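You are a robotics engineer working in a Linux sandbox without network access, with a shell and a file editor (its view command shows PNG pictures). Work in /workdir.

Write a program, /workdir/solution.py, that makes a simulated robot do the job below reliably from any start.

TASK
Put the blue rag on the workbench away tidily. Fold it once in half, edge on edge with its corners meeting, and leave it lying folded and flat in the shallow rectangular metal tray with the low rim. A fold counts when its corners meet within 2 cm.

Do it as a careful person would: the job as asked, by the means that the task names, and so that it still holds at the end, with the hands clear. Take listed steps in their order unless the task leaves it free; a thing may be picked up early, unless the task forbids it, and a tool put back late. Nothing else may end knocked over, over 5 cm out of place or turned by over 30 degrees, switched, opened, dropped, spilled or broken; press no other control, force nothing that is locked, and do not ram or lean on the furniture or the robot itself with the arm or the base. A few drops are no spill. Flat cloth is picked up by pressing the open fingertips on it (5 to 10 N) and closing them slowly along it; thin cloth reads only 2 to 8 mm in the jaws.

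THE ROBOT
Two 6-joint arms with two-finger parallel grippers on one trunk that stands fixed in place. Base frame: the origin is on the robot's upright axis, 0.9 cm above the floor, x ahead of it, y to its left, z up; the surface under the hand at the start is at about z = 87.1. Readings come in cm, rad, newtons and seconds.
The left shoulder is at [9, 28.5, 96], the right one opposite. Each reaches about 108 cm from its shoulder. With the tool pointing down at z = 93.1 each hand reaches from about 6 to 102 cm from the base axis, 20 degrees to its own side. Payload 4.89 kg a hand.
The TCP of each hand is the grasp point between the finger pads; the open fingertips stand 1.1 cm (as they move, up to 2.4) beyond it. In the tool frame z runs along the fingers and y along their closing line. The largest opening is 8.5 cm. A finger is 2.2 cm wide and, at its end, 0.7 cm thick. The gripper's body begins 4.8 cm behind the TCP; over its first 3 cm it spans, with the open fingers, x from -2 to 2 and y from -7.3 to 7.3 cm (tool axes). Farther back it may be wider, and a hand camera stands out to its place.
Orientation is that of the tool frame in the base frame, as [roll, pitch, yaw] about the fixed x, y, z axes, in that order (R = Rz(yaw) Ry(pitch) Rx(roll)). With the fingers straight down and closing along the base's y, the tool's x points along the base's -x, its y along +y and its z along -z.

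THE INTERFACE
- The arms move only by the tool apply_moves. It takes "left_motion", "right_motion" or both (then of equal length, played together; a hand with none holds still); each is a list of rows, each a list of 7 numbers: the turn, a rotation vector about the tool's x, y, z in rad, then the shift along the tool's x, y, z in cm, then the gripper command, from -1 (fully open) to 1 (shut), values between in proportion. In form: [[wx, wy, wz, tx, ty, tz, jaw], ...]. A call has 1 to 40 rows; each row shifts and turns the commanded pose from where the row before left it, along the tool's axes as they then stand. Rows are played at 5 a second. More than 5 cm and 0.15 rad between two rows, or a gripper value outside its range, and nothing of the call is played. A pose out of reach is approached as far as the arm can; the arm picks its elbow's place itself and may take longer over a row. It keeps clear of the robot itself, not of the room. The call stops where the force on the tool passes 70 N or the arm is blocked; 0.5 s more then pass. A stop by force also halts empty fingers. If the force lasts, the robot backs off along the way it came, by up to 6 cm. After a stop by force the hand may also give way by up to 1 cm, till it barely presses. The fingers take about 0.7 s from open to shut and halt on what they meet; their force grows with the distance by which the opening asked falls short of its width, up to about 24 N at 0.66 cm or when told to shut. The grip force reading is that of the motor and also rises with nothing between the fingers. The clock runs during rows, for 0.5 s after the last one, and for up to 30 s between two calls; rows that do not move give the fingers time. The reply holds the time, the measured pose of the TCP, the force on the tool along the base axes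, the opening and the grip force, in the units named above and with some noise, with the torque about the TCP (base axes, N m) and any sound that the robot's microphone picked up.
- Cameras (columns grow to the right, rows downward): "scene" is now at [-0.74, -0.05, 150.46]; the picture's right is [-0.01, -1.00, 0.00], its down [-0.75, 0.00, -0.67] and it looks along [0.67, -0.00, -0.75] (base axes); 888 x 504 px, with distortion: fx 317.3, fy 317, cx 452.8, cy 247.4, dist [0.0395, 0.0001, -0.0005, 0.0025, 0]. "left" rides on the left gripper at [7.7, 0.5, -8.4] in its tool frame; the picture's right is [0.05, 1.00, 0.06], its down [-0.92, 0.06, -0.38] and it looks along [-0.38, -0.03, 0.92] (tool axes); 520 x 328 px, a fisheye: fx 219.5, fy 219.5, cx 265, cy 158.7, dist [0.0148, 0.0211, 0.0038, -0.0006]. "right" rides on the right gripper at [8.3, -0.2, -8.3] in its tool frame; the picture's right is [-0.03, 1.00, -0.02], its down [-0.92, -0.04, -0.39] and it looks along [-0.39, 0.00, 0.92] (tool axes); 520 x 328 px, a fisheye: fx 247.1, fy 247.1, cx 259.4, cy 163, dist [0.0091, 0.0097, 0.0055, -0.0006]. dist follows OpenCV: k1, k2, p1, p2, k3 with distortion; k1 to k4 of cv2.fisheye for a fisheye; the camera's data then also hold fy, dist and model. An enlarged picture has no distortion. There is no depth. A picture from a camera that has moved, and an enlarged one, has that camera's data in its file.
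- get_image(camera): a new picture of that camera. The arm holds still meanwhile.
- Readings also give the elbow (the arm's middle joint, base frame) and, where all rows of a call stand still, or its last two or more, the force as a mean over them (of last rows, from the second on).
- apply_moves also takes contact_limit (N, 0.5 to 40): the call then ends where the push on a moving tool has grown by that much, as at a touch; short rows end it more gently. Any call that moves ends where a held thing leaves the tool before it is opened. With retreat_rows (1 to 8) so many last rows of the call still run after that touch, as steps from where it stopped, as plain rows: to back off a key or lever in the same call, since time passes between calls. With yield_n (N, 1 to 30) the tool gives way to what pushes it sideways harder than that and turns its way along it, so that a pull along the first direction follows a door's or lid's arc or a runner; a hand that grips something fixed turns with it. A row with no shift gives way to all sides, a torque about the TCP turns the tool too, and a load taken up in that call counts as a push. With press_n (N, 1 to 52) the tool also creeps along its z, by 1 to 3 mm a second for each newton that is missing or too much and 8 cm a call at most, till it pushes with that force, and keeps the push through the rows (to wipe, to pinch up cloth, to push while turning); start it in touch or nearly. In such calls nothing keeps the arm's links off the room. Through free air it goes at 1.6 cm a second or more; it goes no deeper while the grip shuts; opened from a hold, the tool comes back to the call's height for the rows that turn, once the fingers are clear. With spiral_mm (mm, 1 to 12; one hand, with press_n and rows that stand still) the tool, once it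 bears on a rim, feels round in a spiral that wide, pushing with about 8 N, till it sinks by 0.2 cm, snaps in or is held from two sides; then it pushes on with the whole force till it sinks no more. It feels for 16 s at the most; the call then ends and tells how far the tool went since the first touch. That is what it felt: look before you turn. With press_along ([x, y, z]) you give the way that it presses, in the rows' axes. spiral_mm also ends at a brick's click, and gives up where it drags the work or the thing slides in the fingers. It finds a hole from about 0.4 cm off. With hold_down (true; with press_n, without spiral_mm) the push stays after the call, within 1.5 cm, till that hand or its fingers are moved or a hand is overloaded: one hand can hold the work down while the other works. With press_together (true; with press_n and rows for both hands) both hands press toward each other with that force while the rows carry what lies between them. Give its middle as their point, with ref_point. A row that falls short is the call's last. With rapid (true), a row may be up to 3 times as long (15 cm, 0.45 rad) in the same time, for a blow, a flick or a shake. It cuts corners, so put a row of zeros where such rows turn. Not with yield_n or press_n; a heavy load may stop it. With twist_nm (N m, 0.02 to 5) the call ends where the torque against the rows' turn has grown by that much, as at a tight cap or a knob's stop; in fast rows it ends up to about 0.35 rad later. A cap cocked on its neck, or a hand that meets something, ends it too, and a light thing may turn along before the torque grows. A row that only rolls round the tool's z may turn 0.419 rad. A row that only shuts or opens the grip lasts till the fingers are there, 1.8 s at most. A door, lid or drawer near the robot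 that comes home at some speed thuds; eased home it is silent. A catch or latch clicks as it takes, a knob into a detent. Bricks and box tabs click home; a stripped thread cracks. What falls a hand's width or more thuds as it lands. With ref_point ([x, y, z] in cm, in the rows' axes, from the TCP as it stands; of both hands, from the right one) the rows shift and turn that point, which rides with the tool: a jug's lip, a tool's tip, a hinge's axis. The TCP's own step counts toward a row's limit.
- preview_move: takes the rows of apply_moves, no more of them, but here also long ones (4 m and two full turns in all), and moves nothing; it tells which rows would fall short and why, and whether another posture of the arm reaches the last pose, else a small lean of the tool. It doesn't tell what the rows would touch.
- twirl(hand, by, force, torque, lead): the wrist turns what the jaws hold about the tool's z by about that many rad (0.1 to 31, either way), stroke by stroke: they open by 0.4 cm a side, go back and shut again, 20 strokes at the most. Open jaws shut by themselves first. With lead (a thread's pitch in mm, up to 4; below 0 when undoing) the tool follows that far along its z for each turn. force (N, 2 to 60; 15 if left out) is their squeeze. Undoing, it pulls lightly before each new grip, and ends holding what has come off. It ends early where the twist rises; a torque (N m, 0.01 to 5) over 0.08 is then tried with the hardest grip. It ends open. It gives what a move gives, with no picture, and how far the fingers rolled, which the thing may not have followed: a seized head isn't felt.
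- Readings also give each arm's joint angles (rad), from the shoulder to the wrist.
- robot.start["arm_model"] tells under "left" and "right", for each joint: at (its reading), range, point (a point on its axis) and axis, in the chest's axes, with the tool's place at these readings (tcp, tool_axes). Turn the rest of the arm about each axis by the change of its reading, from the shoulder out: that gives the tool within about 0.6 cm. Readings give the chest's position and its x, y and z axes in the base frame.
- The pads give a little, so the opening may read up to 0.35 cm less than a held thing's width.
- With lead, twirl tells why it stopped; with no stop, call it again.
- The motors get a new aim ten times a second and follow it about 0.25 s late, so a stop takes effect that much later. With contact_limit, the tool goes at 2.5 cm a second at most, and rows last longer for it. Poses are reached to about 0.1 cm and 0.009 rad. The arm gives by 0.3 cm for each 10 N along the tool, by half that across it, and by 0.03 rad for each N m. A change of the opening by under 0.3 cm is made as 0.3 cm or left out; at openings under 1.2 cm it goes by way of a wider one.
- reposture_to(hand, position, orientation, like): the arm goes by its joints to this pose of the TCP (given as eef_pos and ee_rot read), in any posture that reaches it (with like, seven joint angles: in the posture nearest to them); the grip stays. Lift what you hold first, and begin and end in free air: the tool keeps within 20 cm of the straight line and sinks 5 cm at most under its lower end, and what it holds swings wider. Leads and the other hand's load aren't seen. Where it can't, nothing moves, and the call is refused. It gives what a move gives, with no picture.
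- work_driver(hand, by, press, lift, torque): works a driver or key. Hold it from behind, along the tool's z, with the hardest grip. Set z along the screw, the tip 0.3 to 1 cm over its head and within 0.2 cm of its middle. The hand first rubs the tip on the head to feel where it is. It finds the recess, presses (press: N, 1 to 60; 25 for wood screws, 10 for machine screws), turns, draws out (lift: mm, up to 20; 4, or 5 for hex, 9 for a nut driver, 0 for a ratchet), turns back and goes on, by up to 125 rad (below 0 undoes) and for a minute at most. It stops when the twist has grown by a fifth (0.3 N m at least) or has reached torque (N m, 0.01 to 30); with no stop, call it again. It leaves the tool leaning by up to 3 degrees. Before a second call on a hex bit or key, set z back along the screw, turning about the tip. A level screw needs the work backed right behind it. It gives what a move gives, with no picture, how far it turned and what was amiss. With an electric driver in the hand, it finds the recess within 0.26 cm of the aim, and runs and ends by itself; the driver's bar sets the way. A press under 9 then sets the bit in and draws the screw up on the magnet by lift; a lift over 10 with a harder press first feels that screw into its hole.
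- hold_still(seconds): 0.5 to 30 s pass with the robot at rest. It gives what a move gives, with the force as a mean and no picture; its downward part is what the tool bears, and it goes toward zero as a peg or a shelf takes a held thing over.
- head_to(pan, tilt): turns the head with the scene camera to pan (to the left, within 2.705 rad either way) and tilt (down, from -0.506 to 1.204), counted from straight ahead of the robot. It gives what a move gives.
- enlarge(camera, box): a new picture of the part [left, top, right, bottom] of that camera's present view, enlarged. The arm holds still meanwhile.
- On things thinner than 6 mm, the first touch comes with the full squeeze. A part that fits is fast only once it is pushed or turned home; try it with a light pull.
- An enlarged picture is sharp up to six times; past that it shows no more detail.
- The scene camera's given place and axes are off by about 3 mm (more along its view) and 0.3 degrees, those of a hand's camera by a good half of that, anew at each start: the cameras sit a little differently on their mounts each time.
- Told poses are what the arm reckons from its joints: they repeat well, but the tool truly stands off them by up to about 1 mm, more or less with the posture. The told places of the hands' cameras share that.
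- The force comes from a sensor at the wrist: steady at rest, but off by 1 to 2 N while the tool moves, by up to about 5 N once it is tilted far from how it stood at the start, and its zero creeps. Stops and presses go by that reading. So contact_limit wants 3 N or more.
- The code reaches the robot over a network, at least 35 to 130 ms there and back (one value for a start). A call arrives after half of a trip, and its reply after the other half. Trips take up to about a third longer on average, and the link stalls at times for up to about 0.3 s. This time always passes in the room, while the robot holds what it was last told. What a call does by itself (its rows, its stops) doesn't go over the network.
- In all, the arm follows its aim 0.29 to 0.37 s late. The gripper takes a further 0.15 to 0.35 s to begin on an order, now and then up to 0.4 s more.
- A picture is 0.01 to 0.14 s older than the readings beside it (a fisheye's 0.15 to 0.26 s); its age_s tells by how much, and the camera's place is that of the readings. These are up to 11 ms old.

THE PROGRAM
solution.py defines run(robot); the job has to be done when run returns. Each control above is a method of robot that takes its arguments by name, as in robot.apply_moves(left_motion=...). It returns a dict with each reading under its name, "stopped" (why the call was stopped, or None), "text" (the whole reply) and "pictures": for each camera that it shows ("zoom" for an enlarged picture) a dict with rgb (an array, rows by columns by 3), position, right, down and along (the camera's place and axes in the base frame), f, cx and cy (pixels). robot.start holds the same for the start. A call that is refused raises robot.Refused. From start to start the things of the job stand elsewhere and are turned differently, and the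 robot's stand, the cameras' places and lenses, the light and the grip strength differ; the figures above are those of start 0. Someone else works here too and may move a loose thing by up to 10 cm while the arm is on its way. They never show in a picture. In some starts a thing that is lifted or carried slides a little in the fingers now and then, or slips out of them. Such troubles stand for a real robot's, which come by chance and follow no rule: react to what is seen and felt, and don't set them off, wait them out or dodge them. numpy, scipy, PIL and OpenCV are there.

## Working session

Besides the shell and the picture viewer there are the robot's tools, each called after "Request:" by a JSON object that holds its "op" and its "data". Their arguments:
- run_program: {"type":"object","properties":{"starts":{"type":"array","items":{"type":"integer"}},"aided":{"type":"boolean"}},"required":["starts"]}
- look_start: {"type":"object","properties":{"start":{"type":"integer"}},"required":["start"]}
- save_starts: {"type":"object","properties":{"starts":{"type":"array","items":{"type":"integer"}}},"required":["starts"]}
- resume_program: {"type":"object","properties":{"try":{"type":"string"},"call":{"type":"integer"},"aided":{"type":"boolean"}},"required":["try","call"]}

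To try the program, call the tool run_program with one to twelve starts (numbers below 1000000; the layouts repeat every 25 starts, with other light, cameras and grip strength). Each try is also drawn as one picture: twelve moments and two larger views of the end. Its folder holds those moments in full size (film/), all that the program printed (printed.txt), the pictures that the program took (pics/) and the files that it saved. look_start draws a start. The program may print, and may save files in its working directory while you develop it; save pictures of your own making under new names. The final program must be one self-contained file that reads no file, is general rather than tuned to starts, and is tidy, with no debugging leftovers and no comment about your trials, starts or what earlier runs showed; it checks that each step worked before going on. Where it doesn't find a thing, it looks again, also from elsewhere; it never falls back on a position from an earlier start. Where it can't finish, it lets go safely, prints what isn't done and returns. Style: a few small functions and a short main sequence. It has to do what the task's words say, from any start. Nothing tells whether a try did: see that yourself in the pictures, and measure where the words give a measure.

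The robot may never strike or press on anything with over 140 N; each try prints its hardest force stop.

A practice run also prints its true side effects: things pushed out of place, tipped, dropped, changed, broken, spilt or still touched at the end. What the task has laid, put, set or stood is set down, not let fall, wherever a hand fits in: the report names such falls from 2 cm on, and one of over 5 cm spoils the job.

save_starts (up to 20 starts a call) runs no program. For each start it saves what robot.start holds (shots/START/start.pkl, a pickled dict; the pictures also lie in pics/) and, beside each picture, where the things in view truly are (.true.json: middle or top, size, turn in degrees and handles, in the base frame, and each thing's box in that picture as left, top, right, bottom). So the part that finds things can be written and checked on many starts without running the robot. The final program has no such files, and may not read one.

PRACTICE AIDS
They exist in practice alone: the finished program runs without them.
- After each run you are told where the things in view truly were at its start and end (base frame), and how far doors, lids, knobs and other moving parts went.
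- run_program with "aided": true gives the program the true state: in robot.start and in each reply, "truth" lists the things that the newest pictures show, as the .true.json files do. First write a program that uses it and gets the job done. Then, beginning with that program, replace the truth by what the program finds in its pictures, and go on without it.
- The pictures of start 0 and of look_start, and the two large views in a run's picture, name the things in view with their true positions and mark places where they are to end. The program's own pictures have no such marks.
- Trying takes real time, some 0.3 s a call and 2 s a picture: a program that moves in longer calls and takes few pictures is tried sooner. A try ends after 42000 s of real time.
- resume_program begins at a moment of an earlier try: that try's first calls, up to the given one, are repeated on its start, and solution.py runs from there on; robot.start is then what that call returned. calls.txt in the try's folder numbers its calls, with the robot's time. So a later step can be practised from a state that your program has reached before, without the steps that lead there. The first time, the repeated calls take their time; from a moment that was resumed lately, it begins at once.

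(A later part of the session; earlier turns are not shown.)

```bash
cd /workdir; ls runs | tail -15; ls runs/027_start16; cat runs/027_start16/printed.txt; wc -l solution.py; ls runs/027_start16/pics | head -80
```

```text
026_start285
026_start286
026_start287
027_start13
027_start14
027_start15
027_start16
027_start17
027_start18
027_start19
027_start20
027_start21
027_start22
027_start23
027_start24
calls.txt
film
film.png
pics
printed.txt
solution.py
Not done: the rag is not lying folded in the tray.
938 solution.py
000_left.json
000_left.png
000_right.json
000_right.png
000_scene.json
000_scene.png
002_scene.json
002_scene.png
003_left.json
003_left.png
004_right.json
004_right.png
006_left.json
006_left.png
007_zoom.json
007_zoom.png
008_right.json
008_right.png
009_zoom.json
009_zoom.png
010_right.json
010_right.png
013_right.json
013_right.png
014_zoom.json
014_zoom.png
015_right.json
015_right.png
017_left.json
017_left.png
018_zoom.json
018_zoom.png
019_right.json
019_right.png
020_zoom.json
020_zoom.png
025_left.json
025_left.png
026_right.json
026_right.png
039_right.json
039_right.png
040_zoom.json
040_zoom.png
041_right.json
041_right.png
044_left.json
044_left.png
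045_zoom.json
045_zoom.png
046_right.json
046_right.png
047_zoom.json
047_zoom.png
052_left.json
052_left.png
053_right.json
053_right.png
058_left.json
058_left.png
059_right.json
059_right.png
071_right.json
071_right.png
072_zoom.json
072_zoom.png
073_right.json
073_right.png
076_left.json
076_left.png
077_zoom.json
077_zoom.png
078_right.json
078_right.png
079_zoom.json
079_zoom.png
084_left.json
084_left.png
085_right.json
085_right.png
```

```bash
cd /workdir; cat src/a_see.py
```

```text
"""Fold the blue rag in half and leave it lying flat in the shallow metal tray.

The program looks, does the step that the rag's state calls for, and looks again:
a rumpled rag is spread, an open one is folded, a folded one is carried to the tray.
Lengths are in cm, angles in rad, places in the base frame.
"""
from contextlib import suppress
from dataclasses import dataclass, replace
from itertools import combinations, permutations, product, takewhile

import cv2
import numpy as np
from scipy import ndimage
from scipy.optimize import minimize
from scipy.spatial.distance import cdist
from scipy.spatial.transform import Rotation

SIDE = {"left": 1, "right": -1}
UP = np.array([0.0, 0.0, 1.0])
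AHEAD = np.array([1.0, 0.0])

BENCH_HEIGHTS = np.arange(82.0, 94.0, 0.5)   # searched by stereo, then settled by touch
RAG_SIZE = 24.0                              # nominal; the rag's own size is measured
CLOTH = 0.2                                  # its thickness
TRAY_SIZES = np.outer([0.92, 0.95, 0.98, 1.01, 1.04], [29.0, 20.0])
RIM_HEIGHT = 1.5
HANDLE_HEIGHT = 6.5                          # of a hand brush that stands on its bristles
BIN_HEIGHT = 11.0

PLAN_ORIGIN = np.array([38.0, -66.0])        # the part of the bench that plan views cover
PLAN_EXTENT = np.array([76.0, 116.0])
CELL = 0.15

MOST_STEPS = 16


class Setback(Exception):
    """A step did not go as planned: let go, look again and carry on from there."""


# ---------------------------------------------------------------- geometry

def unit(v):
    return v / (np.linalg.norm(v, axis=-1, keepdims=True) + 1e-9)


def dist(a, b):
    return np.linalg.norm(np.subtract(a, b), axis=-1)


def left_of(v):
    return np.array([-v[1], v[0]])


def heading(v):
    return np.arctan2(v[1], v[0])


def direction(angle):
    return np.array([np.cos(angle), np.sin(angle)])


def at_height(xy, z):
    xy = np.asarray(xy, float)
    return np.concatenate([xy, np.full(xy.shape[:-1] + (1,), z)], axis=-1)


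def project(picture, points):
    """Pixels at which a picture shows points of the base frame."""
    rays = points - np.asarray(picture["position"])
    x, y, z = (rays @ np.asarray(picture[axis]) for axis in ("right", "down", "along"))
    k = picture.get("dist")
    if picture.get("model") == "fisheye":
        radius = np.hypot(x, y) + 1e-9
        angle = np.arctan2(radius, z)
        scale = angle * np.polyval([*k[3::-1], 1], angle ** 2) / radius
        u, v = x * scale, y * scale
    else:
        u, v = x / np.maximum(z, 0.1), y / np.maximum(z, 0.1)
        if k is not None:
            r2 = u * u + v * v
            scale = np.polyval([k[4], k[1], k[0], 1], r2)
            u, v = (u * scale + 2 * k[2] * u * v + k[3] * (r2 + 2 * u * u),
                    v * scale + 2 * k[3] * u * v + k[2] * (r2 + 2 * v * v))
    return np.stack([picture["cx"] + picture["f"] * u,
                     picture["cy"] + picture.get("fy", picture["f"]) * v], axis=-1)


def plan_grid(cell=CELL):
    axes = [np.arange(0, extent, cell) for extent in PLAN_EXTENT]
    return np.stack(np.meshgrid(*axes), axis=-1) + PLAN_ORIGIN


def plan_view(picture, z, cell=CELL):
    """The picture laid onto the plane at height z: columns run along x, rows along y."""
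    pixels = project(picture, at_height(plan_grid(cell), z)).astype(np.float32)
    return cv2.remap(np.asarray(picture["rgb"], np.uint8), pixels, None, cv2.INTER_LINEAR)


# ---------------------------------------------------------------- the rag in pictures

def blueness(rgb):
    """Well above 0 on the rag, about 0 on grey and black, below 0 on wood."""
    smooth = cv2.GaussianBlur(rgb.astype(np.float32), (0, 0), 1.0)
    return (smooth[..., 2] - smooth[..., 0]) / (smooth[..., 2] + smooth[..., 0] + 30)


def blue_mask(picture, z, cell=CELL):
    return blueness(plan_view(picture, z, cell)) > 0.13


def stereo_height(pictures, heights, cell):
    """The height at which the blue patches of the pictures cover each other best."""
    def agreement(z):
        masks = [blue_mask(picture, z, cell) for picture in pictures]
        return np.all(masks, axis=0).sum() / (np.any(masks, axis=0).sum() + 1)
    return float(max(heights, key=agreement))


class Rag:
    """The rag's outline from above, counter-clockwise, with its corners and bounding box."""
    SPACING = 0.25

    def __init__(self, contour):
        self.mask = np.zeros(plan_grid().shape[:2], np.uint8)
        cv2.fillPoly(self.mask, [contour], 1)
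        points = (contour[:, 0] * CELL + PLAN_ORIGIN).astype(np.float32)
        if cv2.contourArea(points, oriented=True) < 0:
            points = points[::-1].copy()
        moments = cv2.moments(points)
        self.area = moments["m00"]
        self.centre = np.array([moments["m10"], moments["m01"]]) / self.area
        self.width, self.length = sorted(cv2.minAreaRect(points)[1])
        along = np.concatenate([[0], np.cumsum(dist(points[1:], points[:-1]))])
        even = np.arange(0, along[-1], self.SPACING)
        self.outline = np.stack([np.interp(even, along, c) for c in points.T], axis=-1)
        self.angles = self.inner_angles(3.0)
        sharpest = ndimage.minimum_filter1d(self.angles, 21, mode="wrap")
        self.corners = np.flatnonzero((self.angles == sharpest) & (self.angles < 2.5))
        self.quad = self.largest_quad()
        self.sides = dist(self.quad, np.roll(self.quad, -1, axis=0))

    def inner_angles(self, span):
        steps = round(span / self.SPACING)
        before = np.roll(self.outline, steps, axis=0) - self.outline
        after = np.roll(self.outline, -steps, axis=0) - self.outline
        return (heading(before.T) - heading(after.T)) % (2 * np.pi)

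    def largest_quad(self):
        """The four outline points that span most area, from the near right one on."""
        picks = [np.argmax(self.outline @ d) for d in ([-1, -1], [1, -1], [1, 1], [-1, 1])]
        for i in list(range(4)) * 3:
            diagonal = self.outline[picks[i - 1]] - self.outline[picks[(i + 1) % 4]]
            picks[i] = np.argmax(self.outline @ left_of(diagonal))
        quad = self.outline[picks]
        return np.roll(quad, -np.argmin(quad.sum(axis=1)), axis=0)

    def midlines(self):
        """The ends of the two lines that mirror the corners onto each other best, the crosswise one first."""
        first, second = self.quad[2:] - self.quad[:2]
        half = (first + second + left_of(first - second)) / 8
        halves = sorted([half, left_of(half)], key=lambda h: abs(h[0]))
        return [self.quad.mean(axis=0) + [h, -h] for h in halves]

    def raggedness(self):
        """How far the outline strays from the straight lines between its four corners."""
        quad = self.quad.astype(np.float32)
        return max(abs(cv2.pointPolygonTest(quad, tuple(p), True)) for p in self.outline)

    def skew(self):
        return abs(dist(self.quad[0], self.quad[2]) - dist(self.quad[1], self.quad[3]))


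def find_rag(pictures, z):
    """The largest patch that is blue in all pictures, or None."""
    mask = np.all([blue_mask(picture, z) for picture in pictures], axis=0).astype(np.uint8)
    mask = cv2.morphologyEx(mask, cv2.MORPH_CLOSE, np.ones((3, 3), np.uint8))
    contours, _ = cv2.findContours(mask, cv2.RETR_EXTERNAL, cv2.CHAIN_APPROX_NONE)
    contours = [c for c in contours if 50 < cv2.contourArea(c) * CELL ** 2 < 1.5 * RAG_SIZE ** 2]
    return Rag(max(contours, key=cv2.contourArea)) if contours else None


# ---------------------------------------------------------------- the tray in pictures

@dataclass
class Tray:
    centre: np.ndarray
    axis: np.ndarray
    size: np.ndarray
    score: float

    def margin(self, points):
        """How far the outermost of the points stays inside the rim."""
        local = (points - self.centre) @ np.stack([self.axis, left_of(self.axis)], axis=1)
        return float((self.size / 2 - np.abs(local)).min())

    def matches(self, other):
        return dist(self.centre, other.centre) < 1.7 and abs(self.axis @ left_of(other.axis)) < 0.09


def rim_fits(shades, yaw, cell):
    """The best tray-sized rectangles that lie at this yaw."""
    span = int(np.hypot(*shades[0].shape))
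    turn = cv2.getRotationMatrix2D((0, 0), np.degrees(yaw), 1)
    turn[:, 2] = span / 2 - turn[:, :2] @ np.array(shades[0].shape[::-1]) / 2
    turned = [cv2.warpAffine(shade, turn, (span, span), borderValue=np.nan) for shade in shades]
    dy, dx = (np.nan_to_num(np.abs(g)) for g in np.gradient(turned, axis=(1, 2)))
    length, width = (0.9 * TRAY_SIZES.mean(axis=0) / cell).astype(int) | 1
    ends = cv2.blur(np.clip((dx - 2 * dy).max(axis=0) / 0.15, 0, 1), (3, width))
    flanks = cv2.blur(np.clip((dy - 2 * dx).max(axis=0) / 0.15, 0, 1), (length, 3))
    for size in TRAY_SIZES:
        a, b = np.round(size / 2 / cell).astype(int)
        score = (np.roll(ends, a, 1) * np.roll(ends, -a, 1)
                 * np.roll(flanks, b, 0) * np.roll(flanks, -b, 0))
        _, best, _, place = cv2.minMaxLoc(score)
        centre = cv2.invertAffineTransform(turn) @ [*place, 1] * cell + PLAN_ORIGIN
        yield Tray(centre, direction(yaw), 2 * cell * np.array([a, b]), max(best, 0) ** 0.25)


def wall_distance(picture, z, centre, outward, guess, length):
    """How far from the tray's centre a wall stands: both its top and its foot show an edge."""
    shade = np.log(np.asarray(picture["rgb"], np.float32) + 20)
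    offsets = guess + np.arange(-1.8, 1.8, 0.05)
    along = np.linspace(-0.4, 0.4, 60)[:, None, None] * length * left_of(outward)
    points = centre + offsets[:, None] * outward + along
    evidence = 1.0
    for height in (z, z + RIM_HEIGHT):
        pixels = project(picture, at_height(points, height)).astype(np.float32)
        profile = np.median(cv2.remap(shade, pixels, None, cv2.INTER_LINEAR), axis=0)
        edges = np.abs(np.gradient(profile, axis=0)).sum(axis=1)
        evidence = evidence * ndimage.gaussian_filter1d(edges, 3)
    return offsets[np.argmax(evidence)]


def rim_shade(picture, z, cell):
    """The brightness of the plan view at the rim's height, left open where the rag hides it."""
    view = plan_view(picture, z + RIM_HEIGHT, cell)
    hidden = ndimage.maximum_filter((view.max(axis=2) == 0) | (blueness(view) > 0.13), 5)
    return np.where(hidden, np.nan, np.log(view.mean(axis=2, dtype=np.float32) + 20))


def find_tray(pictures, z):
    """The tray by the four straight edges of its rim, each in any of the pictures, or None."""
    cell = 0.25
    shades = [rim_shade(picture, z, cell) for picture in pictures]

    def best(yaws):
        return max((t for yaw in yaws for t in rim_fits(shades, yaw, cell)), key=lambda t: t.score)
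    tray = best(np.radians(np.arange(-90, 90, 3)))
    tray = best(heading(tray.axis) + np.radians(np.arange(-2, 2.1, 0.5)))
    return tray if tray.score > 0.33 else None


def measure_tray(picture, z, rough):
    """The tray's place and size from its walls, in a picture that shows them all from above."""
    axes = np.array([rough.axis, left_of(rough.axis)])
    ahead, behind = (np.array([wall_distance(picture, z, rough.centre, sign * axes[i], rough.size[i] / 2,
                                             rough.size[1 - i]) for i in (0, 1)]) for sign in (1, -1))
    return replace(rough, centre=rough.centre + (ahead - behind) / 2 @ axes, size=ahead + behind)


def find_obstacles(picture, z):
    """Points on the tall things near the work: the red brush's handle and the yellow bin."""
    def stands_out(channel, height, excess, cell=0.6):
        more, less = cv2.split(plan_view(picture, height, cell).astype(np.float32))[channel:channel + 2]
        tint = (more - less) / (more + less + 30)
        mask = ndimage.binary_opening(tint > np.percentile(tint[more > 0], 76) + excess, np.ones((2, 2)))
        return plan_grid(cell)[mask & ~ndimage.binary_erosion(mask)]
    red, yellow = stands_out(0, z + HANDLE_HEIGHT, 0.21), stands_out(1, z, 0.12)
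    return np.vstack([at_height(red, z + HANDLE_HEIGHT),
                      *(at_height(yellow, z + up) for up in np.linspace(3, BIN_HEIGHT, 4))])
```

```bash
cd /workdir; cat src/b_arm.py src/c_act.py
```

```text
# ---------------------------------------------------------------- the arms

TIP = 2.4        # from the TCP to the ends of the shut fingers
WIDEST = 8.5
LIMB = 40.85     # mean length of the upper arm and the forearm


@dataclass
class Pose:
    tip: np.ndarray
    rotation: Rotation
    opening: float

    @property
    def tcp(self):
        return self.tip - self.rotation.apply([0, 0, TIP])

    def moved(self, shift=0.0, opening=None):
        return Pose(self.tip + shift, self.rotation, self.opening if opening is None else opening)


def lean(toward, angle):
    """The turn that swings the fingertips toward a level direction."""
    return Rotation.from_rotvec(at_height(-angle * left_of(toward), 0))


def fingers_down(yaw=0.0):
    """Fingers closing across the direction yaw, with the camera behind them."""
    return Rotation.from_euler("xyz", [np.pi, 0, np.pi + yaw])


def shoulder(hand):
    return np.array([6.0, 42.0 * SIDE[hand], 96.0])


def arm_joints(hand, pose):
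    """The centres of the elbow and of the three wrist joints."""
    fingers = pose.rotation.apply(UP)
    last = pose.tcp - 24.2 * fingers
    out = (last - shoulder(hand))[:2]
    swing = heading(out) + SIDE[hand] * np.arcsin(13.4 / max(13.4, np.linalg.norm(out)))
    across = at_height(left_of(direction(swing)), 0)
    middle = last - 10 * unit(np.cross(fingers, across))
    first = middle + 12.7 * SIDE[hand] * across
    half = (first - shoulder(hand)) / 2
    rise = np.sqrt(max(0, LIMB ** 2 - half @ half))
    return shoulder(hand) + half + rise * unit(np.cross(half, across)), first, middle, last


def spare_reach(hand, pose):
    return 2 * LIMB - 1.2 - dist(arm_joints(hand, pose)[1], shoulder(hand))


def spheres(*rods):
    """Centres and radii of spheres that fill rods given as (one end, other end, radius)."""
    starts, ends, radii = zip(*rods)
    return np.linspace(starts, ends, 14).reshape(-1, 3), np.tile(radii, 14)


def gripper_rods(pose):
    """The gripper's body, its camera and its knuckles."""
    x, y, z = pose.rotation.as_matrix().T
    body = pose.tcp - 11 * z
    return [(body - 15 * z, body + 2 * z, 4.2), (body - 4.5 * x, body + 8.5 * x + 1.6 * z, 2.2),
            (body + 4 * (z - y), body + 4 * (z + y), 2)]


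def arm_spheres(hand, pose):
    elbow, first, middle, last = arm_joints(hand, pose)
    return spheres((elbow, first, 4), (first, middle, 4), (1.2 * middle - 0.2 * last, last, 4),
                   *gripper_rods(pose))


def gap(a, b):
    return (cdist(a[0], b[0]) - a[1][:, None] - b[1]).min(initial=np.inf)


def room(poses):
    """What is to spare between the arms, in reach, and in the grippers' height over their tips."""
    spare = [gap(arm_spheres(*a), arm_spheres(*b)) - 2.2 for a, b in combinations(poses.items(), 2)]
    for hand, pose in poses.items():
        centres, radii = spheres(*gripper_rods(pose))
        spare += [spare_reach(hand, pose), (centres[:, 2] - radii).min() - pose.tip[2] - 2]
    return spare


def eased(poses, axes=np.eye(3)[:2], most=1.1, tries=1):
    """The poses, leant about the axes as little as leaves room everywhere, or None."""
    def leant(angles):
        spins = Rotation.from_rotvec(angles.reshape(len(poses), -1) @ axes)
        return {hand: Pose(pose.tip, spin * pose.rotation, pose.opening)
                for (hand, pose), spin in zip(poses.items(), spins)}
    if min(room(poses)) > -0.3:
        return poses
    count = len(poses) * len(axes)
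    for k in range(tries):
        best = minimize(lambda a: a @ a, 0.3 * np.sin(k * np.arange(1, count + 1) ** 2), method="SLSQP",
                        bounds=[(-most, most)] * count, tol=1e-3, options={"maxiter": 15},
                        constraints={"type": "ineq", "fun": lambda a: room(leant(a))})
        if min(room(leant(best.x))) > -0.3:
            return leant(best.x)
    return None


def steps_between(start, end, step):
    """Poses by hand at even steps from start, which is left out, to end."""
    spins = {hand: (start[hand].rotation.inv() * end[hand].rotation).as_rotvec() for hand in end}
    count = 1 + int(max(max(dist(start[hand].tip, end[hand].tip) / step, np.linalg.norm(spin) / 0.12)
                        for hand, spin in spins.items()))
    return [{hand: Pose(start[hand].tip + part * (end[hand].tip - start[hand].tip),
                        start[hand].rotation * Rotation.from_rotvec(part * spin), end[hand].opening)
             for hand, spin in spins.items()} for part in np.arange(1, count + 1) / count]


def row_between(a, b):
    spin = (a.rotation.inv() * b.rotation).as_rotvec()
    shift = a.rotation.inv().apply(b.tcp - a.tcp)
    return [float(v) for v in (*spin, *shift, 1 - 2 * b.opening / WIDEST)]


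class Arms:
    """Moves the hands through poses of the base frame and keeps the latest readings."""

    def __init__(self, robot):
        self.robot = robot
        self.readings = robot.start
        self.openings = dict.fromkeys(SIDE, WIDEST)

    def pose(self, hand):
        rotation = Rotation.from_euler("xyz", self.readings[hand + "_ee_rot"])
        tip = np.array(self.readings[hand + "_eef_pos"]) + rotation.apply([0, 0, TIP])
        return Pose(tip, rotation, self.openings[hand])

    def poses(self, hands=SIDE):
        return {hand: self.pose(hand) for hand in hands}

    def holds(self, hand):
        return self.openings[hand] == 0 and self.readings[hand + "_grip_width"] > 0.02

    def path(self, waypoints, step):
        now = {hand: self.pose(hand) for hand in waypoints[0]}
        return [now] + [poses for a, b in zip([now, *waypoints], waypoints) for poses in steps_between(a, b, step)]

    def move(self, *waypoints, step=4.0, **options):
        """Passes through waypoints, each a pose by hand; tells why it stopped, or None."""
        path = self.path(waypoints, step)
        for first in range(0, len(path) - 1, 40):
            part = path[first:first + 41]
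            rows = {hand + "_motion": [row_between(a[hand], b[hand]) for a, b in zip(part, part[1:])]
                    for hand in path[0]}
            self.readings = self.robot.apply_moves(**rows, **options)
            self.openings.update({hand: pose.opening for hand, pose in part[-1].items()})
            if self.readings["stopped"]:
                break
        return self.readings["stopped"]

    def go(self, *waypoints, step=3.5):
        """A move through free air, which has to arrive."""
        waypoints = [eased(poses, tries=5) for poses in waypoints]
        if all(waypoints):
            waypoints = [eased(poses, tries=5) for poses in self.path(waypoints, step)[1:]]
        if not all(waypoints):
            raise Setback("a place is out of reach")
        stopped = self.move(*waypoints)
        if stopped or any(dist(self.pose(h).tip, p.tip) > 1.5 for h, p in waypoints[-1].items()):
            raise Setback(stopped or "a hand did not get where it was sent")

    def picture(self, camera):
        return self.robot.get_image(camera=camera)["pictures"][camera]

    def close_up(self, camera, centre, z, reach=21.0):
        """An enlarged picture of the bench around a place."""
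        whole = self.picture(camera)
        around = centre + reach * np.array(list(product((-1, 0, 1), repeat=2)))
        pixels = np.clip(project(whole, at_height(around, z)), 0, whole["rgb"].shape[1::-1])
        box = [int(v) for v in (*pixels.min(axis=0), *pixels.max(axis=0))]
        return self.robot.enlarge(camera=camera, box=box)["pictures"]["zoom"]


# ---------------------------------------------------------------- looking

@dataclass
class Bench:
    """What has been learnt about this workbench and what was last seen on it."""
    z: float = BENCH_HEIGHTS.mean()   # height of its top
    spot: np.ndarray = None           # where the rag first lay, so there is room to work on it
    size: float = RAG_SIZE            # the rag's side
    rag_place: np.ndarray = None      # where to look for the rag first
    views: list = None                # the latest close-ups of the rag
    rag: Rag = None
    tray: Tray = None
    obstacles: np.ndarray = None
    lead: tuple = (0.0, 0.0)          # the way in which the rag was last drawn out
    grip: "Grip" = None               # how it was last held
    doubled: bool = False             # whether it was last laid down by its midline
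    pinches: int = 0                  # since a step last went through
    spreads: int = 0                  # since the last fold
    folds: int = 0


def viewing_pose(hand, target, z, aside=0.0):
    """A pose whose camera sees the bench around the target, clear of the fingers."""
    for angle in np.arange(0.05, 0.7, 0.05):
        rotation = lean(AHEAD, angle) * fingers_down()
        tip = at_height(target + [0, aside], z) - rotation.apply([2.4, 0, 28.8])
        pose = Pose(tip, rotation, WIDEST)
        if spare_reach(hand, pose) > 0:
            break
    return pose


def parked(z, **busy):
    """Poses by hand in which those that are not busy keep out of the way."""
    return {hand: busy.get(hand) or Pose(np.array([52.0, 34.0 * side, z + 28]), fingers_down(), WIDEST)
            for hand, side in SIDE.items()}


def spot_rag(arms, z):
    """The rag's rough place by the head camera, which looks around until it shows."""
    for pan, tilt in ((-0.1, 0.7), (0.3, 0.8), (-0.5, 0.8), (0.0, 1.0)):
        arms.robot.head_to(pan=pan, tilt=tilt)
        pictures = [arms.picture(camera) for camera in ("scene", *SIDE)]
        for other in pictures[1:]:
            rag = find_rag([pictures[0], other], z)
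            if rag:
                return rag.centre
        arms.go(parked(z))
    raise Setback("the rag is not to be seen on the bench")


def rag_pictures(arms, near, z):
    """Close-ups from both hands, taken again until they are centred on the rag."""
    for _ in range(4):
        arms.go({hand: viewing_pose(hand, near, z, 12 * SIDE[hand]) for hand in SIDE})
        pictures = [arms.close_up(hand, near, z) for hand in SIDE]
        rag = find_rag(pictures, z)
        if rag and dist(rag.centre, near) < 3.5:
            return pictures
        near = rag.centre if rag else spot_rag(arms, z)
    raise Setback("there is no clear view of the rag")


def survey(arms, bench):
    """Finds the rag for the first time, and from it the bench's height."""
    pictures = rag_pictures(arms, spot_rag(arms, bench.z), bench.z)
    z = stereo_height(pictures, BENCH_HEIGHTS, 0.5)
    bench.z = stereo_height(pictures, z + np.arange(-0.5, 0.6, 0.1), 0.25) - 0.4
    rag = find_rag(pictures, bench.z)
    bench.size = np.clip(np.sort(rag.sides)[2] + 0.5, 0.92 * RAG_SIZE, 1.08 * RAG_SIZE)
    bench.spot = bench.rag_place = (rag.outline.min(axis=0) + rag.outline.max(axis=0)) / 2


def look_at_tray(arms, bench):
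    """Sights the tray from the hand or the head, then measures it from straight above."""
    rough = bench.tray
    for lookout in ([0, -30], [-8, -40], [8, -20], [0, 15]):
        for camera in ("right", "scene"):
            rough = rough or find_tray([arms.picture(camera)], bench.z)
        near = rough.centre if rough else bench.spot + lookout
        arms.go(parked(bench.z, right=viewing_pose("right", near, bench.z)))
        picture = arms.close_up("right", near, bench.z)
        rough = find_tray([picture], bench.z)
        if rough and dist(rough.centre, near) < 5:
            return measure_tray(picture, bench.z, rough)
    raise Setback("the tray is not to be seen")


def glimpse_tray(arms, z):
    """The tray as the hands see it from where they are, if need be with the head's help; or None."""
    pictures = [arms.picture(hand) for hand in SIDE]
    return find_tray(pictures, z) or find_tray([*pictures, arms.picture("scene")], z)


def look(arms, bench):
    if bench.spot is None:
        survey(arms, bench)
    bench.tray = look_at_tray(arms, bench)
    bench.obstacles = find_obstacles(arms.picture("right"), bench.z)
    bench.views = rag_pictures(arms, bench.rag_place, bench.z + CLOTH)
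    bench.rag = find_rag(bench.views, bench.z + CLOTH)
    bench.rag_place = bench.rag.centre


def misfit(picture, rag, z):
    """The area near a hand's camera where the rag is not as it was seen before."""
    view = plan_view(picture, z)
    near = dist(plan_grid(), picture["position"][:2]) < 17
    slack = np.ones((9, 9), np.uint8)
    appeared = (blueness(view) > 0.2) & blue_mask(picture, z + 2.5) & (cv2.dilate(rag.mask, slack) == 0)
    vanished = (blueness(view) < -0.05) & (view.max(axis=2) > 110) & (cv2.erode(rag.mask, slack) > 0)
    return ((appeared | vanished) & near).sum() * CELL ** 2


def is_open(bench):
    """Whether the rag lies as a full square; creases that outlast several spreads are put up with."""
    rag, slack = bench.rag, 1.6 if bench.spreads < 2 else 2.4
    return (np.ptp(rag.sides) < slack and rag.skew() < slack + 0.4
            and rag.raggedness() < slack + 0.5 and rag.area > 0.85 * bench.size ** 2)


def is_folded(bench):
    """Whether the outline is that of half the rag, which it outgrows as the corners part."""
    if not bench.doubled:
        return False
    rag, size = bench.rag, bench.size
    shortest, short, long, _ = np.sort(rag.sides)
    too_large = max(short - size / 2 - 0.5, rag.width - size / 2 - 1.3, rag.length - size - 2.0)
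    too_small = max(size / 2 - shortest, size - long) - 2.8
    return max(too_large, too_small, rag.raggedness() - 1.8) < 0.2 * min(bench.folds - 1, 2)


def is_put_away(bench):
    return is_folded(bench) and bench.tray.margin(bench.rag.outline) > -0.3


# ---------------------------------------------------------------- handling cloth

GAPE = 2.2   # the opening from which the fingers gather one layer of cloth


@dataclass
class Grip:
    """The hands side by side, moving as one; yaw is the way that they face.

    With no twist the hands close along the line between them, and their inner fingers stay put.
    With a quarter turn they close across it; scoop tells whether the front (1) or the rear (-1)
    fingers do all the moving.
    """
    place: np.ndarray
    yaw: float
    span: float
    twist: float = 0.0
    tilt: float = 0.0
    scoop: int = 0
    hands: tuple = tuple(SIDE)

    @classmethod
    def between(cls, left, right, inset, **more):
        return cls((left + right) / 2, heading(left_of(right - left)), dist(left, right) - 2 * inset, **more)

    def advanced(self, ahead):
        return replace(self, place=self.place + ahead * direction(self.yaw))

    def at(self, z, tilt=0.0, opening=0.0, aside=0.0):
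        along = direction(self.yaw)
        place = self.place + self.scoop * opening / 2 * along + aside * left_of(along)
        out = (self.span + (opening if self.span and not self.twist else 0)) / 2 * left_of(along)
        rotation = lean(along, self.tilt + tilt) * fingers_down(self.yaw + self.twist)
        return {hand: Pose(at_height(place + SIDE[hand] * out, z), rotation, opening) for hand in self.hands}

    def standing(self, z, opening):
        """Poses that set both fingertips of each hand down at once, or None."""
        closing = left_of(direction(self.yaw + self.twist))
        tightest = eased(self.at(z + 4), at_height([closing], 0), 0.5, tries=4)
        return tightest and {hand: Pose(pose.tip + 1.1 * abs(tightest[hand].rotation.as_matrix()[2, 0]) * UP,
                                        tightest[hand].rotation, opening)
                             for hand, pose in self.at(z, opening=opening).items()}

    def swing(self, other, z):
        """Waypoints to the other grip's place and yaw, on which the hands keep their distance."""
        count = 2 + int(abs(other.yaw - self.yaw) / 0.1)
        return [replace(self, place=place, yaw=yaw).at(z) for place, yaw
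                in zip(np.linspace(self.place, other.place, count), np.linspace(self.yaw, other.yaw, count))]


def shifted(poses, shift=0.0, opening=None):
    return {hand: pose.moved(shift, opening) for hand, pose in poses.items()}


def clearance(bench, poses, *rods):
    """How near the hands, and any further rods, are to the tall things."""
    for pose in poses.values():
        fingers = [(pose.tip, pose.tip + pose.rotation.apply([0, out, -8]), 3) for out in (-2.5, 2.5)]
        rods += (*fingers, *gripper_rods(pose))
    return gap(spheres(*rods), (bench.obstacles, 0))


def can_pinch(bench, grip):
    """Whether the hands reach, clear of the tall things and of the tray's rim."""
    poses = grip.standing(bench.z, GAPE) if abs(grip.yaw) < 2.4 and grip.yaw + grip.twist > -2.8 else None
    return (poses and clearance(bench, poses) > 0.8
            and all(abs(bench.tray.margin(pose.tip[:2])) > 2 for pose in poses.values()))


def touch_down(arms, bench, grip, opening, heights):
    """Lowers the hands by way of these heights until they feel the bench, which also tells its height."""
    poses = grip.standing(bench.z, opening)
    if not poses:
        raise Setback("a place is out of reach")
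    for height in heights:
        arms.go(parked(bench.z, **shifted(poses, height * UP)))
    if not arms.move(shifted(poses, -2 * UP), step=0.4, contact_limit=4):
        raise Setback("the fingers felt no bench")
    above = np.mean([arms.pose(hand).tip[2] - pose.tip[2] for hand, pose in poses.items()])
    if above > 1.4:
        raise Setback("a hand met something above the rag")
    bench.z += above


def slide_fingers(arms, grip, openings, force):
    """Presses the fingertips on the rag and slides them through these openings."""
    now = arms.poses(grip.hands)
    start = grip.at(0, opening=now[grip.hands[0]].opening)
    steps = [{hand: now[hand].moved(pose.tip - start[hand].tip, opening)
              for hand, pose in grip.at(0, opening=opening).items()} for opening in openings]
    arms.move(*[now] * 5, *steps, *steps[-1:] * 3, press_n=force)


def pinch(arms, bench, grip):
    """Shuts the fingers slowly along the rag, so that it rises between them; after a miss they gather more."""
    gape = GAPE + 0.5 * min(bench.pinches, 3)
    touch_down(arms, bench, grip, gape, heights=(18, gape + 0.3))
    if max(misfit(arms.picture(hand), bench.rag, bench.z) for hand in grip.hands) > 12:
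        raise Setback("the rag has moved")
    slide_fingers(arms, grip, [*np.arange(1.3, gape - 0.3, 0.45)[::-1], 0], force=8)
    bench.grip, bench.pinches = grip, bench.pinches + 1
    if not all(map(arms.holds, grip.hands)):
        raise Setback("the fingers caught no cloth")


def unpinch(arms, grip):
    """Opens the fingers along the bench, which smooths the gathered cloth out again."""
    slide_fingers(arms, grip, np.arange(1.3, GAPE + 1.3, 0.5), force=5)


def carry(arms, *waypoints, step=1.3):
    arms.go(*waypoints, step=step)
    if not all(map(arms.holds, SIDE)):
        raise Setback("the rag slipped out")


def rise(arms, z):
    arms.go({hand: pose.moved(max(0, z + 18 - pose.tip[2]) * UP) for hand, pose in arms.poses().items()}, step=2.5)


def trail_down(arms, bench, holder):
    """Draws the rag that hangs from one hand in over the bench's front edge and across its free spot."""
    rise(arms, bench.z + 17)
    bench.rag_place, bench.lead, bench.doubled = bench.spot, direction(0.8), False
    route = at_height(bench.spot, bench.z) + [[-26, -9, 35], [-26, -9, 12], [-12, -9, 5], [0, -4, 3], [7, 10, 1]]
    rotation = fingers_down(bench.grip.twist)
    arms.go(*(parked(bench.z, **{holder: Pose(tip, rotation, 0)}) for tip in route), step=2)


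def let_go(arms, bench):
    """Sets the rag down, if it hangs from a hand, and lifts the open hands clear."""
    holders = [hand for hand in SIDE if arms.holds(hand) and arms.pose(hand).tip[2] > bench.z + 4]
    with suppress(Setback, arms.robot.Refused):
        if holders:
            trail_down(arms, bench, holders[0])
    with suppress(Setback, arms.robot.Refused):
        arms.move(shifted(arms.poses(), 0.7 * UP, opening=3.0))
        rise(arms, bench.z)


# ---------------------------------------------------------------- spreading

def corner_doubts(bench):
    """How unlike the cloth's own corners each corner of the outline is: those are square, and trail."""
    rag = bench.rag
    odd = sum(np.maximum(0, np.abs(rag.inner_angles(span) - 1.53) - 0.2) for span in (3.0, 6.0))
    leading = ((rag.outline - rag.centre) @ bench.lead > 3) & (rag.area < 0.7 * bench.size ** 2)
    return {k: 5 * (odd[k] + leading[k]) for k in rag.corners}


def edge_grips(bench):
    """Grips at two corners that may be the ends of one edge: (doubt, grip, way to the rag's body)."""
    rag, size, doubts = bench.rag, bench.size, corner_doubts(bench)
    for i, j in permutations(doubts, 2):
        ends = rag.outline[[i, j]]
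        between = np.roll(rag.outline, -i, axis=0)[:(j - i) % len(rag.outline) + 1]
        bend = np.abs((between - ends[0]) @ unit(left_of(ends[1] - ends[0]))).max()
        doubt = doubts[i] + doubts[j] + abs(dist(*ends) - size) + max(0, bend - 1)
        for way, tilt in ((1, 0.0), (-1, 0.35)) if 14 < dist(*ends) < size + 1.5 and bend < 7 else ():
            grip = Grip.between(*ends[::way], inset=2.9, tilt=tilt).advanced(way * (1.2 - tilt))
            yield doubt + 0.8 * abs(grip.yaw) + way * (1.2 if bench.spreads else -0.35), grip, way


def corner_grips(bench):
    """Grips of one hand at one corner, for a rag that shows no whole edge; not twice in a row."""
    outline, again = bench.rag.outline, bench.grip is not None and len(bench.grip.hands) == 1
    for (k, doubt), hand in product(corner_doubts(bench).items(), SIDE):
        inward = unit(outline.take([k - 12, k + 12], axis=0, mode="wrap").mean(axis=0) - outline[k])
        grip = Grip(outline[k] + 2.2 * inward, heading(inward * np.sign(inward[0])), 0, hands=(hand,))
        yield doubt + (20 if again else 8) - 0.01 * SIDE[hand] * outline[k, 1], grip, 0


def spread(arms, bench):
    """Lifts the rag by its likeliest corners and lays it down more open."""
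    for _, grip, way in sorted([*edge_grips(bench), *corner_grips(bench)], key=lambda option: option[0]):
        if can_pinch(bench, grip):
            break
    else:
        raise Setback("no corner of the rag can be taken")
    pinch(arms, bench, grip)
    if way:
        lay_out(arms, bench, grip, way)
    else:
        trail_down(arms, bench, *grip.hands)
        let_go(arms, bench)
    bench.spreads += 1


def lay_out(arms, bench, grip, way):
    """Hangs the rag from two neighbouring corners, so that it falls open, and lays it on its free spot.

    Held by its far edge it is drawn up over the bench's front edge, which combs out a tucked corner.
    """
    z, size = bench.z, bench.size
    bench.rag_place, bench.lead, bench.doubled = bench.spot - 2.5 * AHEAD, -way * AHEAD, False
    end = replace(grip, place=bench.rag_place, yaw=0.0).advanced(way * (1 - size / 2))
    if way > 0:
        points = ((18, size + 1.5, 0), (size + 1, size - 0.5, 0.5), (12, size - 11.5, 0.5),
                  (2.5, 3, 0.2), (0, 0.7, 0))
    else:
        points = ((-size - 11, size + 1.5, 0), (-size - 11, 11, -0.5), (-18, 5, -0.5),
                  (-2.5, 3, -0.2), (0, 1, 0))
    carry(arms, grip.advanced(3 * way).at(z + 10),
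          *grip.advanced(6 * way).swing(end.advanced(points[0][0]), z + points[0][1]), step=2)
    carry(arms, *(end.advanced(ahead).at(z + up, tilt) for ahead, up, tilt in points))
    touch_down(arms, bench, end, 0, heights=(0.7,))
    unpinch(arms, end)
    rise(arms, z)


# ---------------------------------------------------------------- folding and putting away

@dataclass
class Landing:
    """A way to lay the doubled rag down: hems first, then paid out and towed into place."""
    over: Grip     # above the middle of that place
    way: int       # whether the hands then go forward or backward
    aside: float   # they come down so far to one side, and draw in once they are low
    tow: float = 5.5

    def waypoints(self, bench):
        hang, tow, tilt = bench.size / 2 - 1.2, max(self.tow, 1.2 * abs(self.aside)), 0.3
        points = [(-3 - tow, hang + 4.3, 0, 1), (-2 - tow, hang + 1.8, 0.2, 1), (1.5 - tow, hang - 1.2, tilt, 1),
                  (hang - 0.5 - tow, 3.3, tilt, 1), (hang, 1.2, tilt, 0)]
        hems = self.over.advanced(-self.way * (hang / 2 + 0.7))
        return [hems.advanced(self.way * on).at(bench.z + up, -self.way * tilt, aside=part * self.aside)
                for on, up, tilt, part in points]

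    def clearance(self, poses, bench):
        """How near the grippers and the rag that trails from them are to the tall things."""
        left, right = (poses[hand].tip for hand in SIDE)
        beyond, hang = 2.5 * unit(left - right), bench.size / 2 - 1.2
        drop = min(hang, left[2] - bench.z)
        fall = at_height(self.way * direction(self.over.yaw) * (drop - hang), -drop)
        crease = np.linspace(left + beyond, right - beyond, 12)
        return clearance(bench, poses, *((top, top + fall, 0.5) for top in crease))

    def cost(self, bench):
        wanted = self.waypoints(bench)
        found = list(takewhile(bool, map(eased, wanted)))
        if len(found) < len(wanted):
            return np.inf
        leaning = max((a[hand].rotation.inv() * b[hand].rotation).magnitude()
                      for a, b in zip(wanted, found) for hand in SIDE)
        nearest = min(self.clearance(poses, bench)
                      for a, b in zip(found, found[1:]) for poses in steps_between(a, b, 1.5))
        turned_over = self.way * self.over.scoop < 0
        return leaning + 0.1 * (abs(self.over.yaw) + abs(self.aside)) + 0.5 * turned_over + max(0, 1.8 - nearest)


def plan_landing(grip, bench):
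    """The landing that keeps clear of the tall things with the least leaning and towing."""
    yaws = [heading(sign * left_of(bench.tray.axis)) for sign in (1, -1)]
    landings = [Landing(replace(grip, place=bench.tray.centre, yaw=yaw), way, aside)
                for yaw, way, aside in product(yaws, (1, -1), np.arange(-6, 7, 1.5)) if -1.2 < yaw < 2.4]
    best = min(landings, key=lambda landing: landing.cost(bench))
    if best.cost(bench) > 3.5:
        raise Setback("there is no clear way into the tray")
    return best


def bench_landing(grip, bench):
    """A landing on the rag's free spot, with the side up that will be up in the tray."""
    over = replace(grip, place=bench.spot - bench.size / 4 * AHEAD, yaw=0.0)
    way = plan_landing(grip, bench).way
    return Landing(over, way, aside=0, tow=13 if way > 0 else 7)


def line_grip(bench, lines):
    """A grip across both ends of the first of these lines that the hands can take, or None."""
    grips = (Grip.between(*ends, inset, twist=-np.pi / 2)
             for inset in (2.0, 3.5) for line in lines for ends in permutations(line))
    return next((grip for grip in grips if can_pinch(bench, grip)), None)


def approach(arms, bench, grip, landing):
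    """Brings the hanging rag to where its landing begins; returns the grip as it stands there."""
    start = np.mean([pose.tip for pose in landing.waypoints(bench)[0].values()], axis=0)
    there = replace(landing.over, place=start[:2])
    carry(arms, *grip.swing(there, start[2]), step=2)
    return there


def lay_down(arms, bench, landing, pat=False):
    """Lands the doubled rag, lets go of its crease and, if asked, pats that flat."""
    bench.rag_place, bench.doubled = landing.over.place, True
    bench.lead = landing.way * direction(landing.over.yaw)
    carry(arms, *landing.waypoints(bench))
    poses, on = arms.poses(), at_height(bench.lead, 0)
    arms.go(shifted(poses, 0.3 * on + 0.6 * UP, GAPE))
    arms.go(shifted(poses, 1.3 * on + 4 * UP, GAPE), step=1.8)
    if pat:
        arms.go(shifted(poses, 4 * UP))
        arms.move(shifted(poses, -0.8 * UP), step=0.4, contact_limit=3)
    rise(arms, bench.z)
    arms.go(replace(landing.over, place=bench.spot, yaw=0.0).at(bench.z + 25, opening=WIDEST))


def fold(arms, bench):
    """Lifts the rag by its midline, so that the halves hang together, and lays them on the bench."""
    grip = line_grip(bench, bench.rag.midlines())
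    if not grip:
        return spread(arms, bench)
    landing = bench_landing(grip, bench)
    pinch(arms, bench, grip.advanced(0.1))
    if not bench.folds:
        bench.size = find_rag(bench.views, bench.z + CLOTH).sides.max() + 0.4
    approach(arms, bench, grip, landing)
    lay_down(arms, bench, landing)
    bench.folds, bench.spreads = bench.folds + 1, 0


def put_in_tray(arms, bench):
    """Carries the folded rag by its crease to the tray, which it follows if that has moved."""
    quad, bite = bench.rag.quad, 1.1 + 0.3 * min(bench.pinches, 3)
    grip = line_grip(bench, [quad[np.argsort(quad @ bench.lead)[2:]] - bite * bench.lead])
    if not grip:
        return spread(arms, bench)
    grip.scoop = np.sign(bench.lead @ direction(grip.yaw))
    landing = plan_landing(grip, bench)
    pinch(arms, bench, grip)
    for looks_left in (2, 1, 0):
        grip = approach(arms, bench, grip, landing)
        tray = looks_left and glimpse_tray(arms, bench.z)
        if not tray or tray.matches(bench.tray):
            break
        bench.tray = tray
        landing = plan_landing(grip, bench)
    lay_down(arms, bench, landing, pat=True)


# ---------------------------------------------------------------- the job

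def run(robot):
    arms, bench = Arms(robot), Bench()
    for steps_left in range(MOST_STEPS, -1, -1):
        try:
            look(arms, bench)
            if is_put_away(bench):
                print("The rag lies folded in the tray.")
                return
            if steps_left:
                step = put_in_tray if is_folded(bench) else fold if is_open(bench) else spread
                step(arms, bench)
                bench.pinches = 0
        except (Setback, robot.Refused) as setback:
            print("Setback:", setback)
            let_go(arms, bench)
    print("Not done: the rag is", "folded but not in the tray." if is_folded(bench)
          else "not lying folded in the tray.")
```

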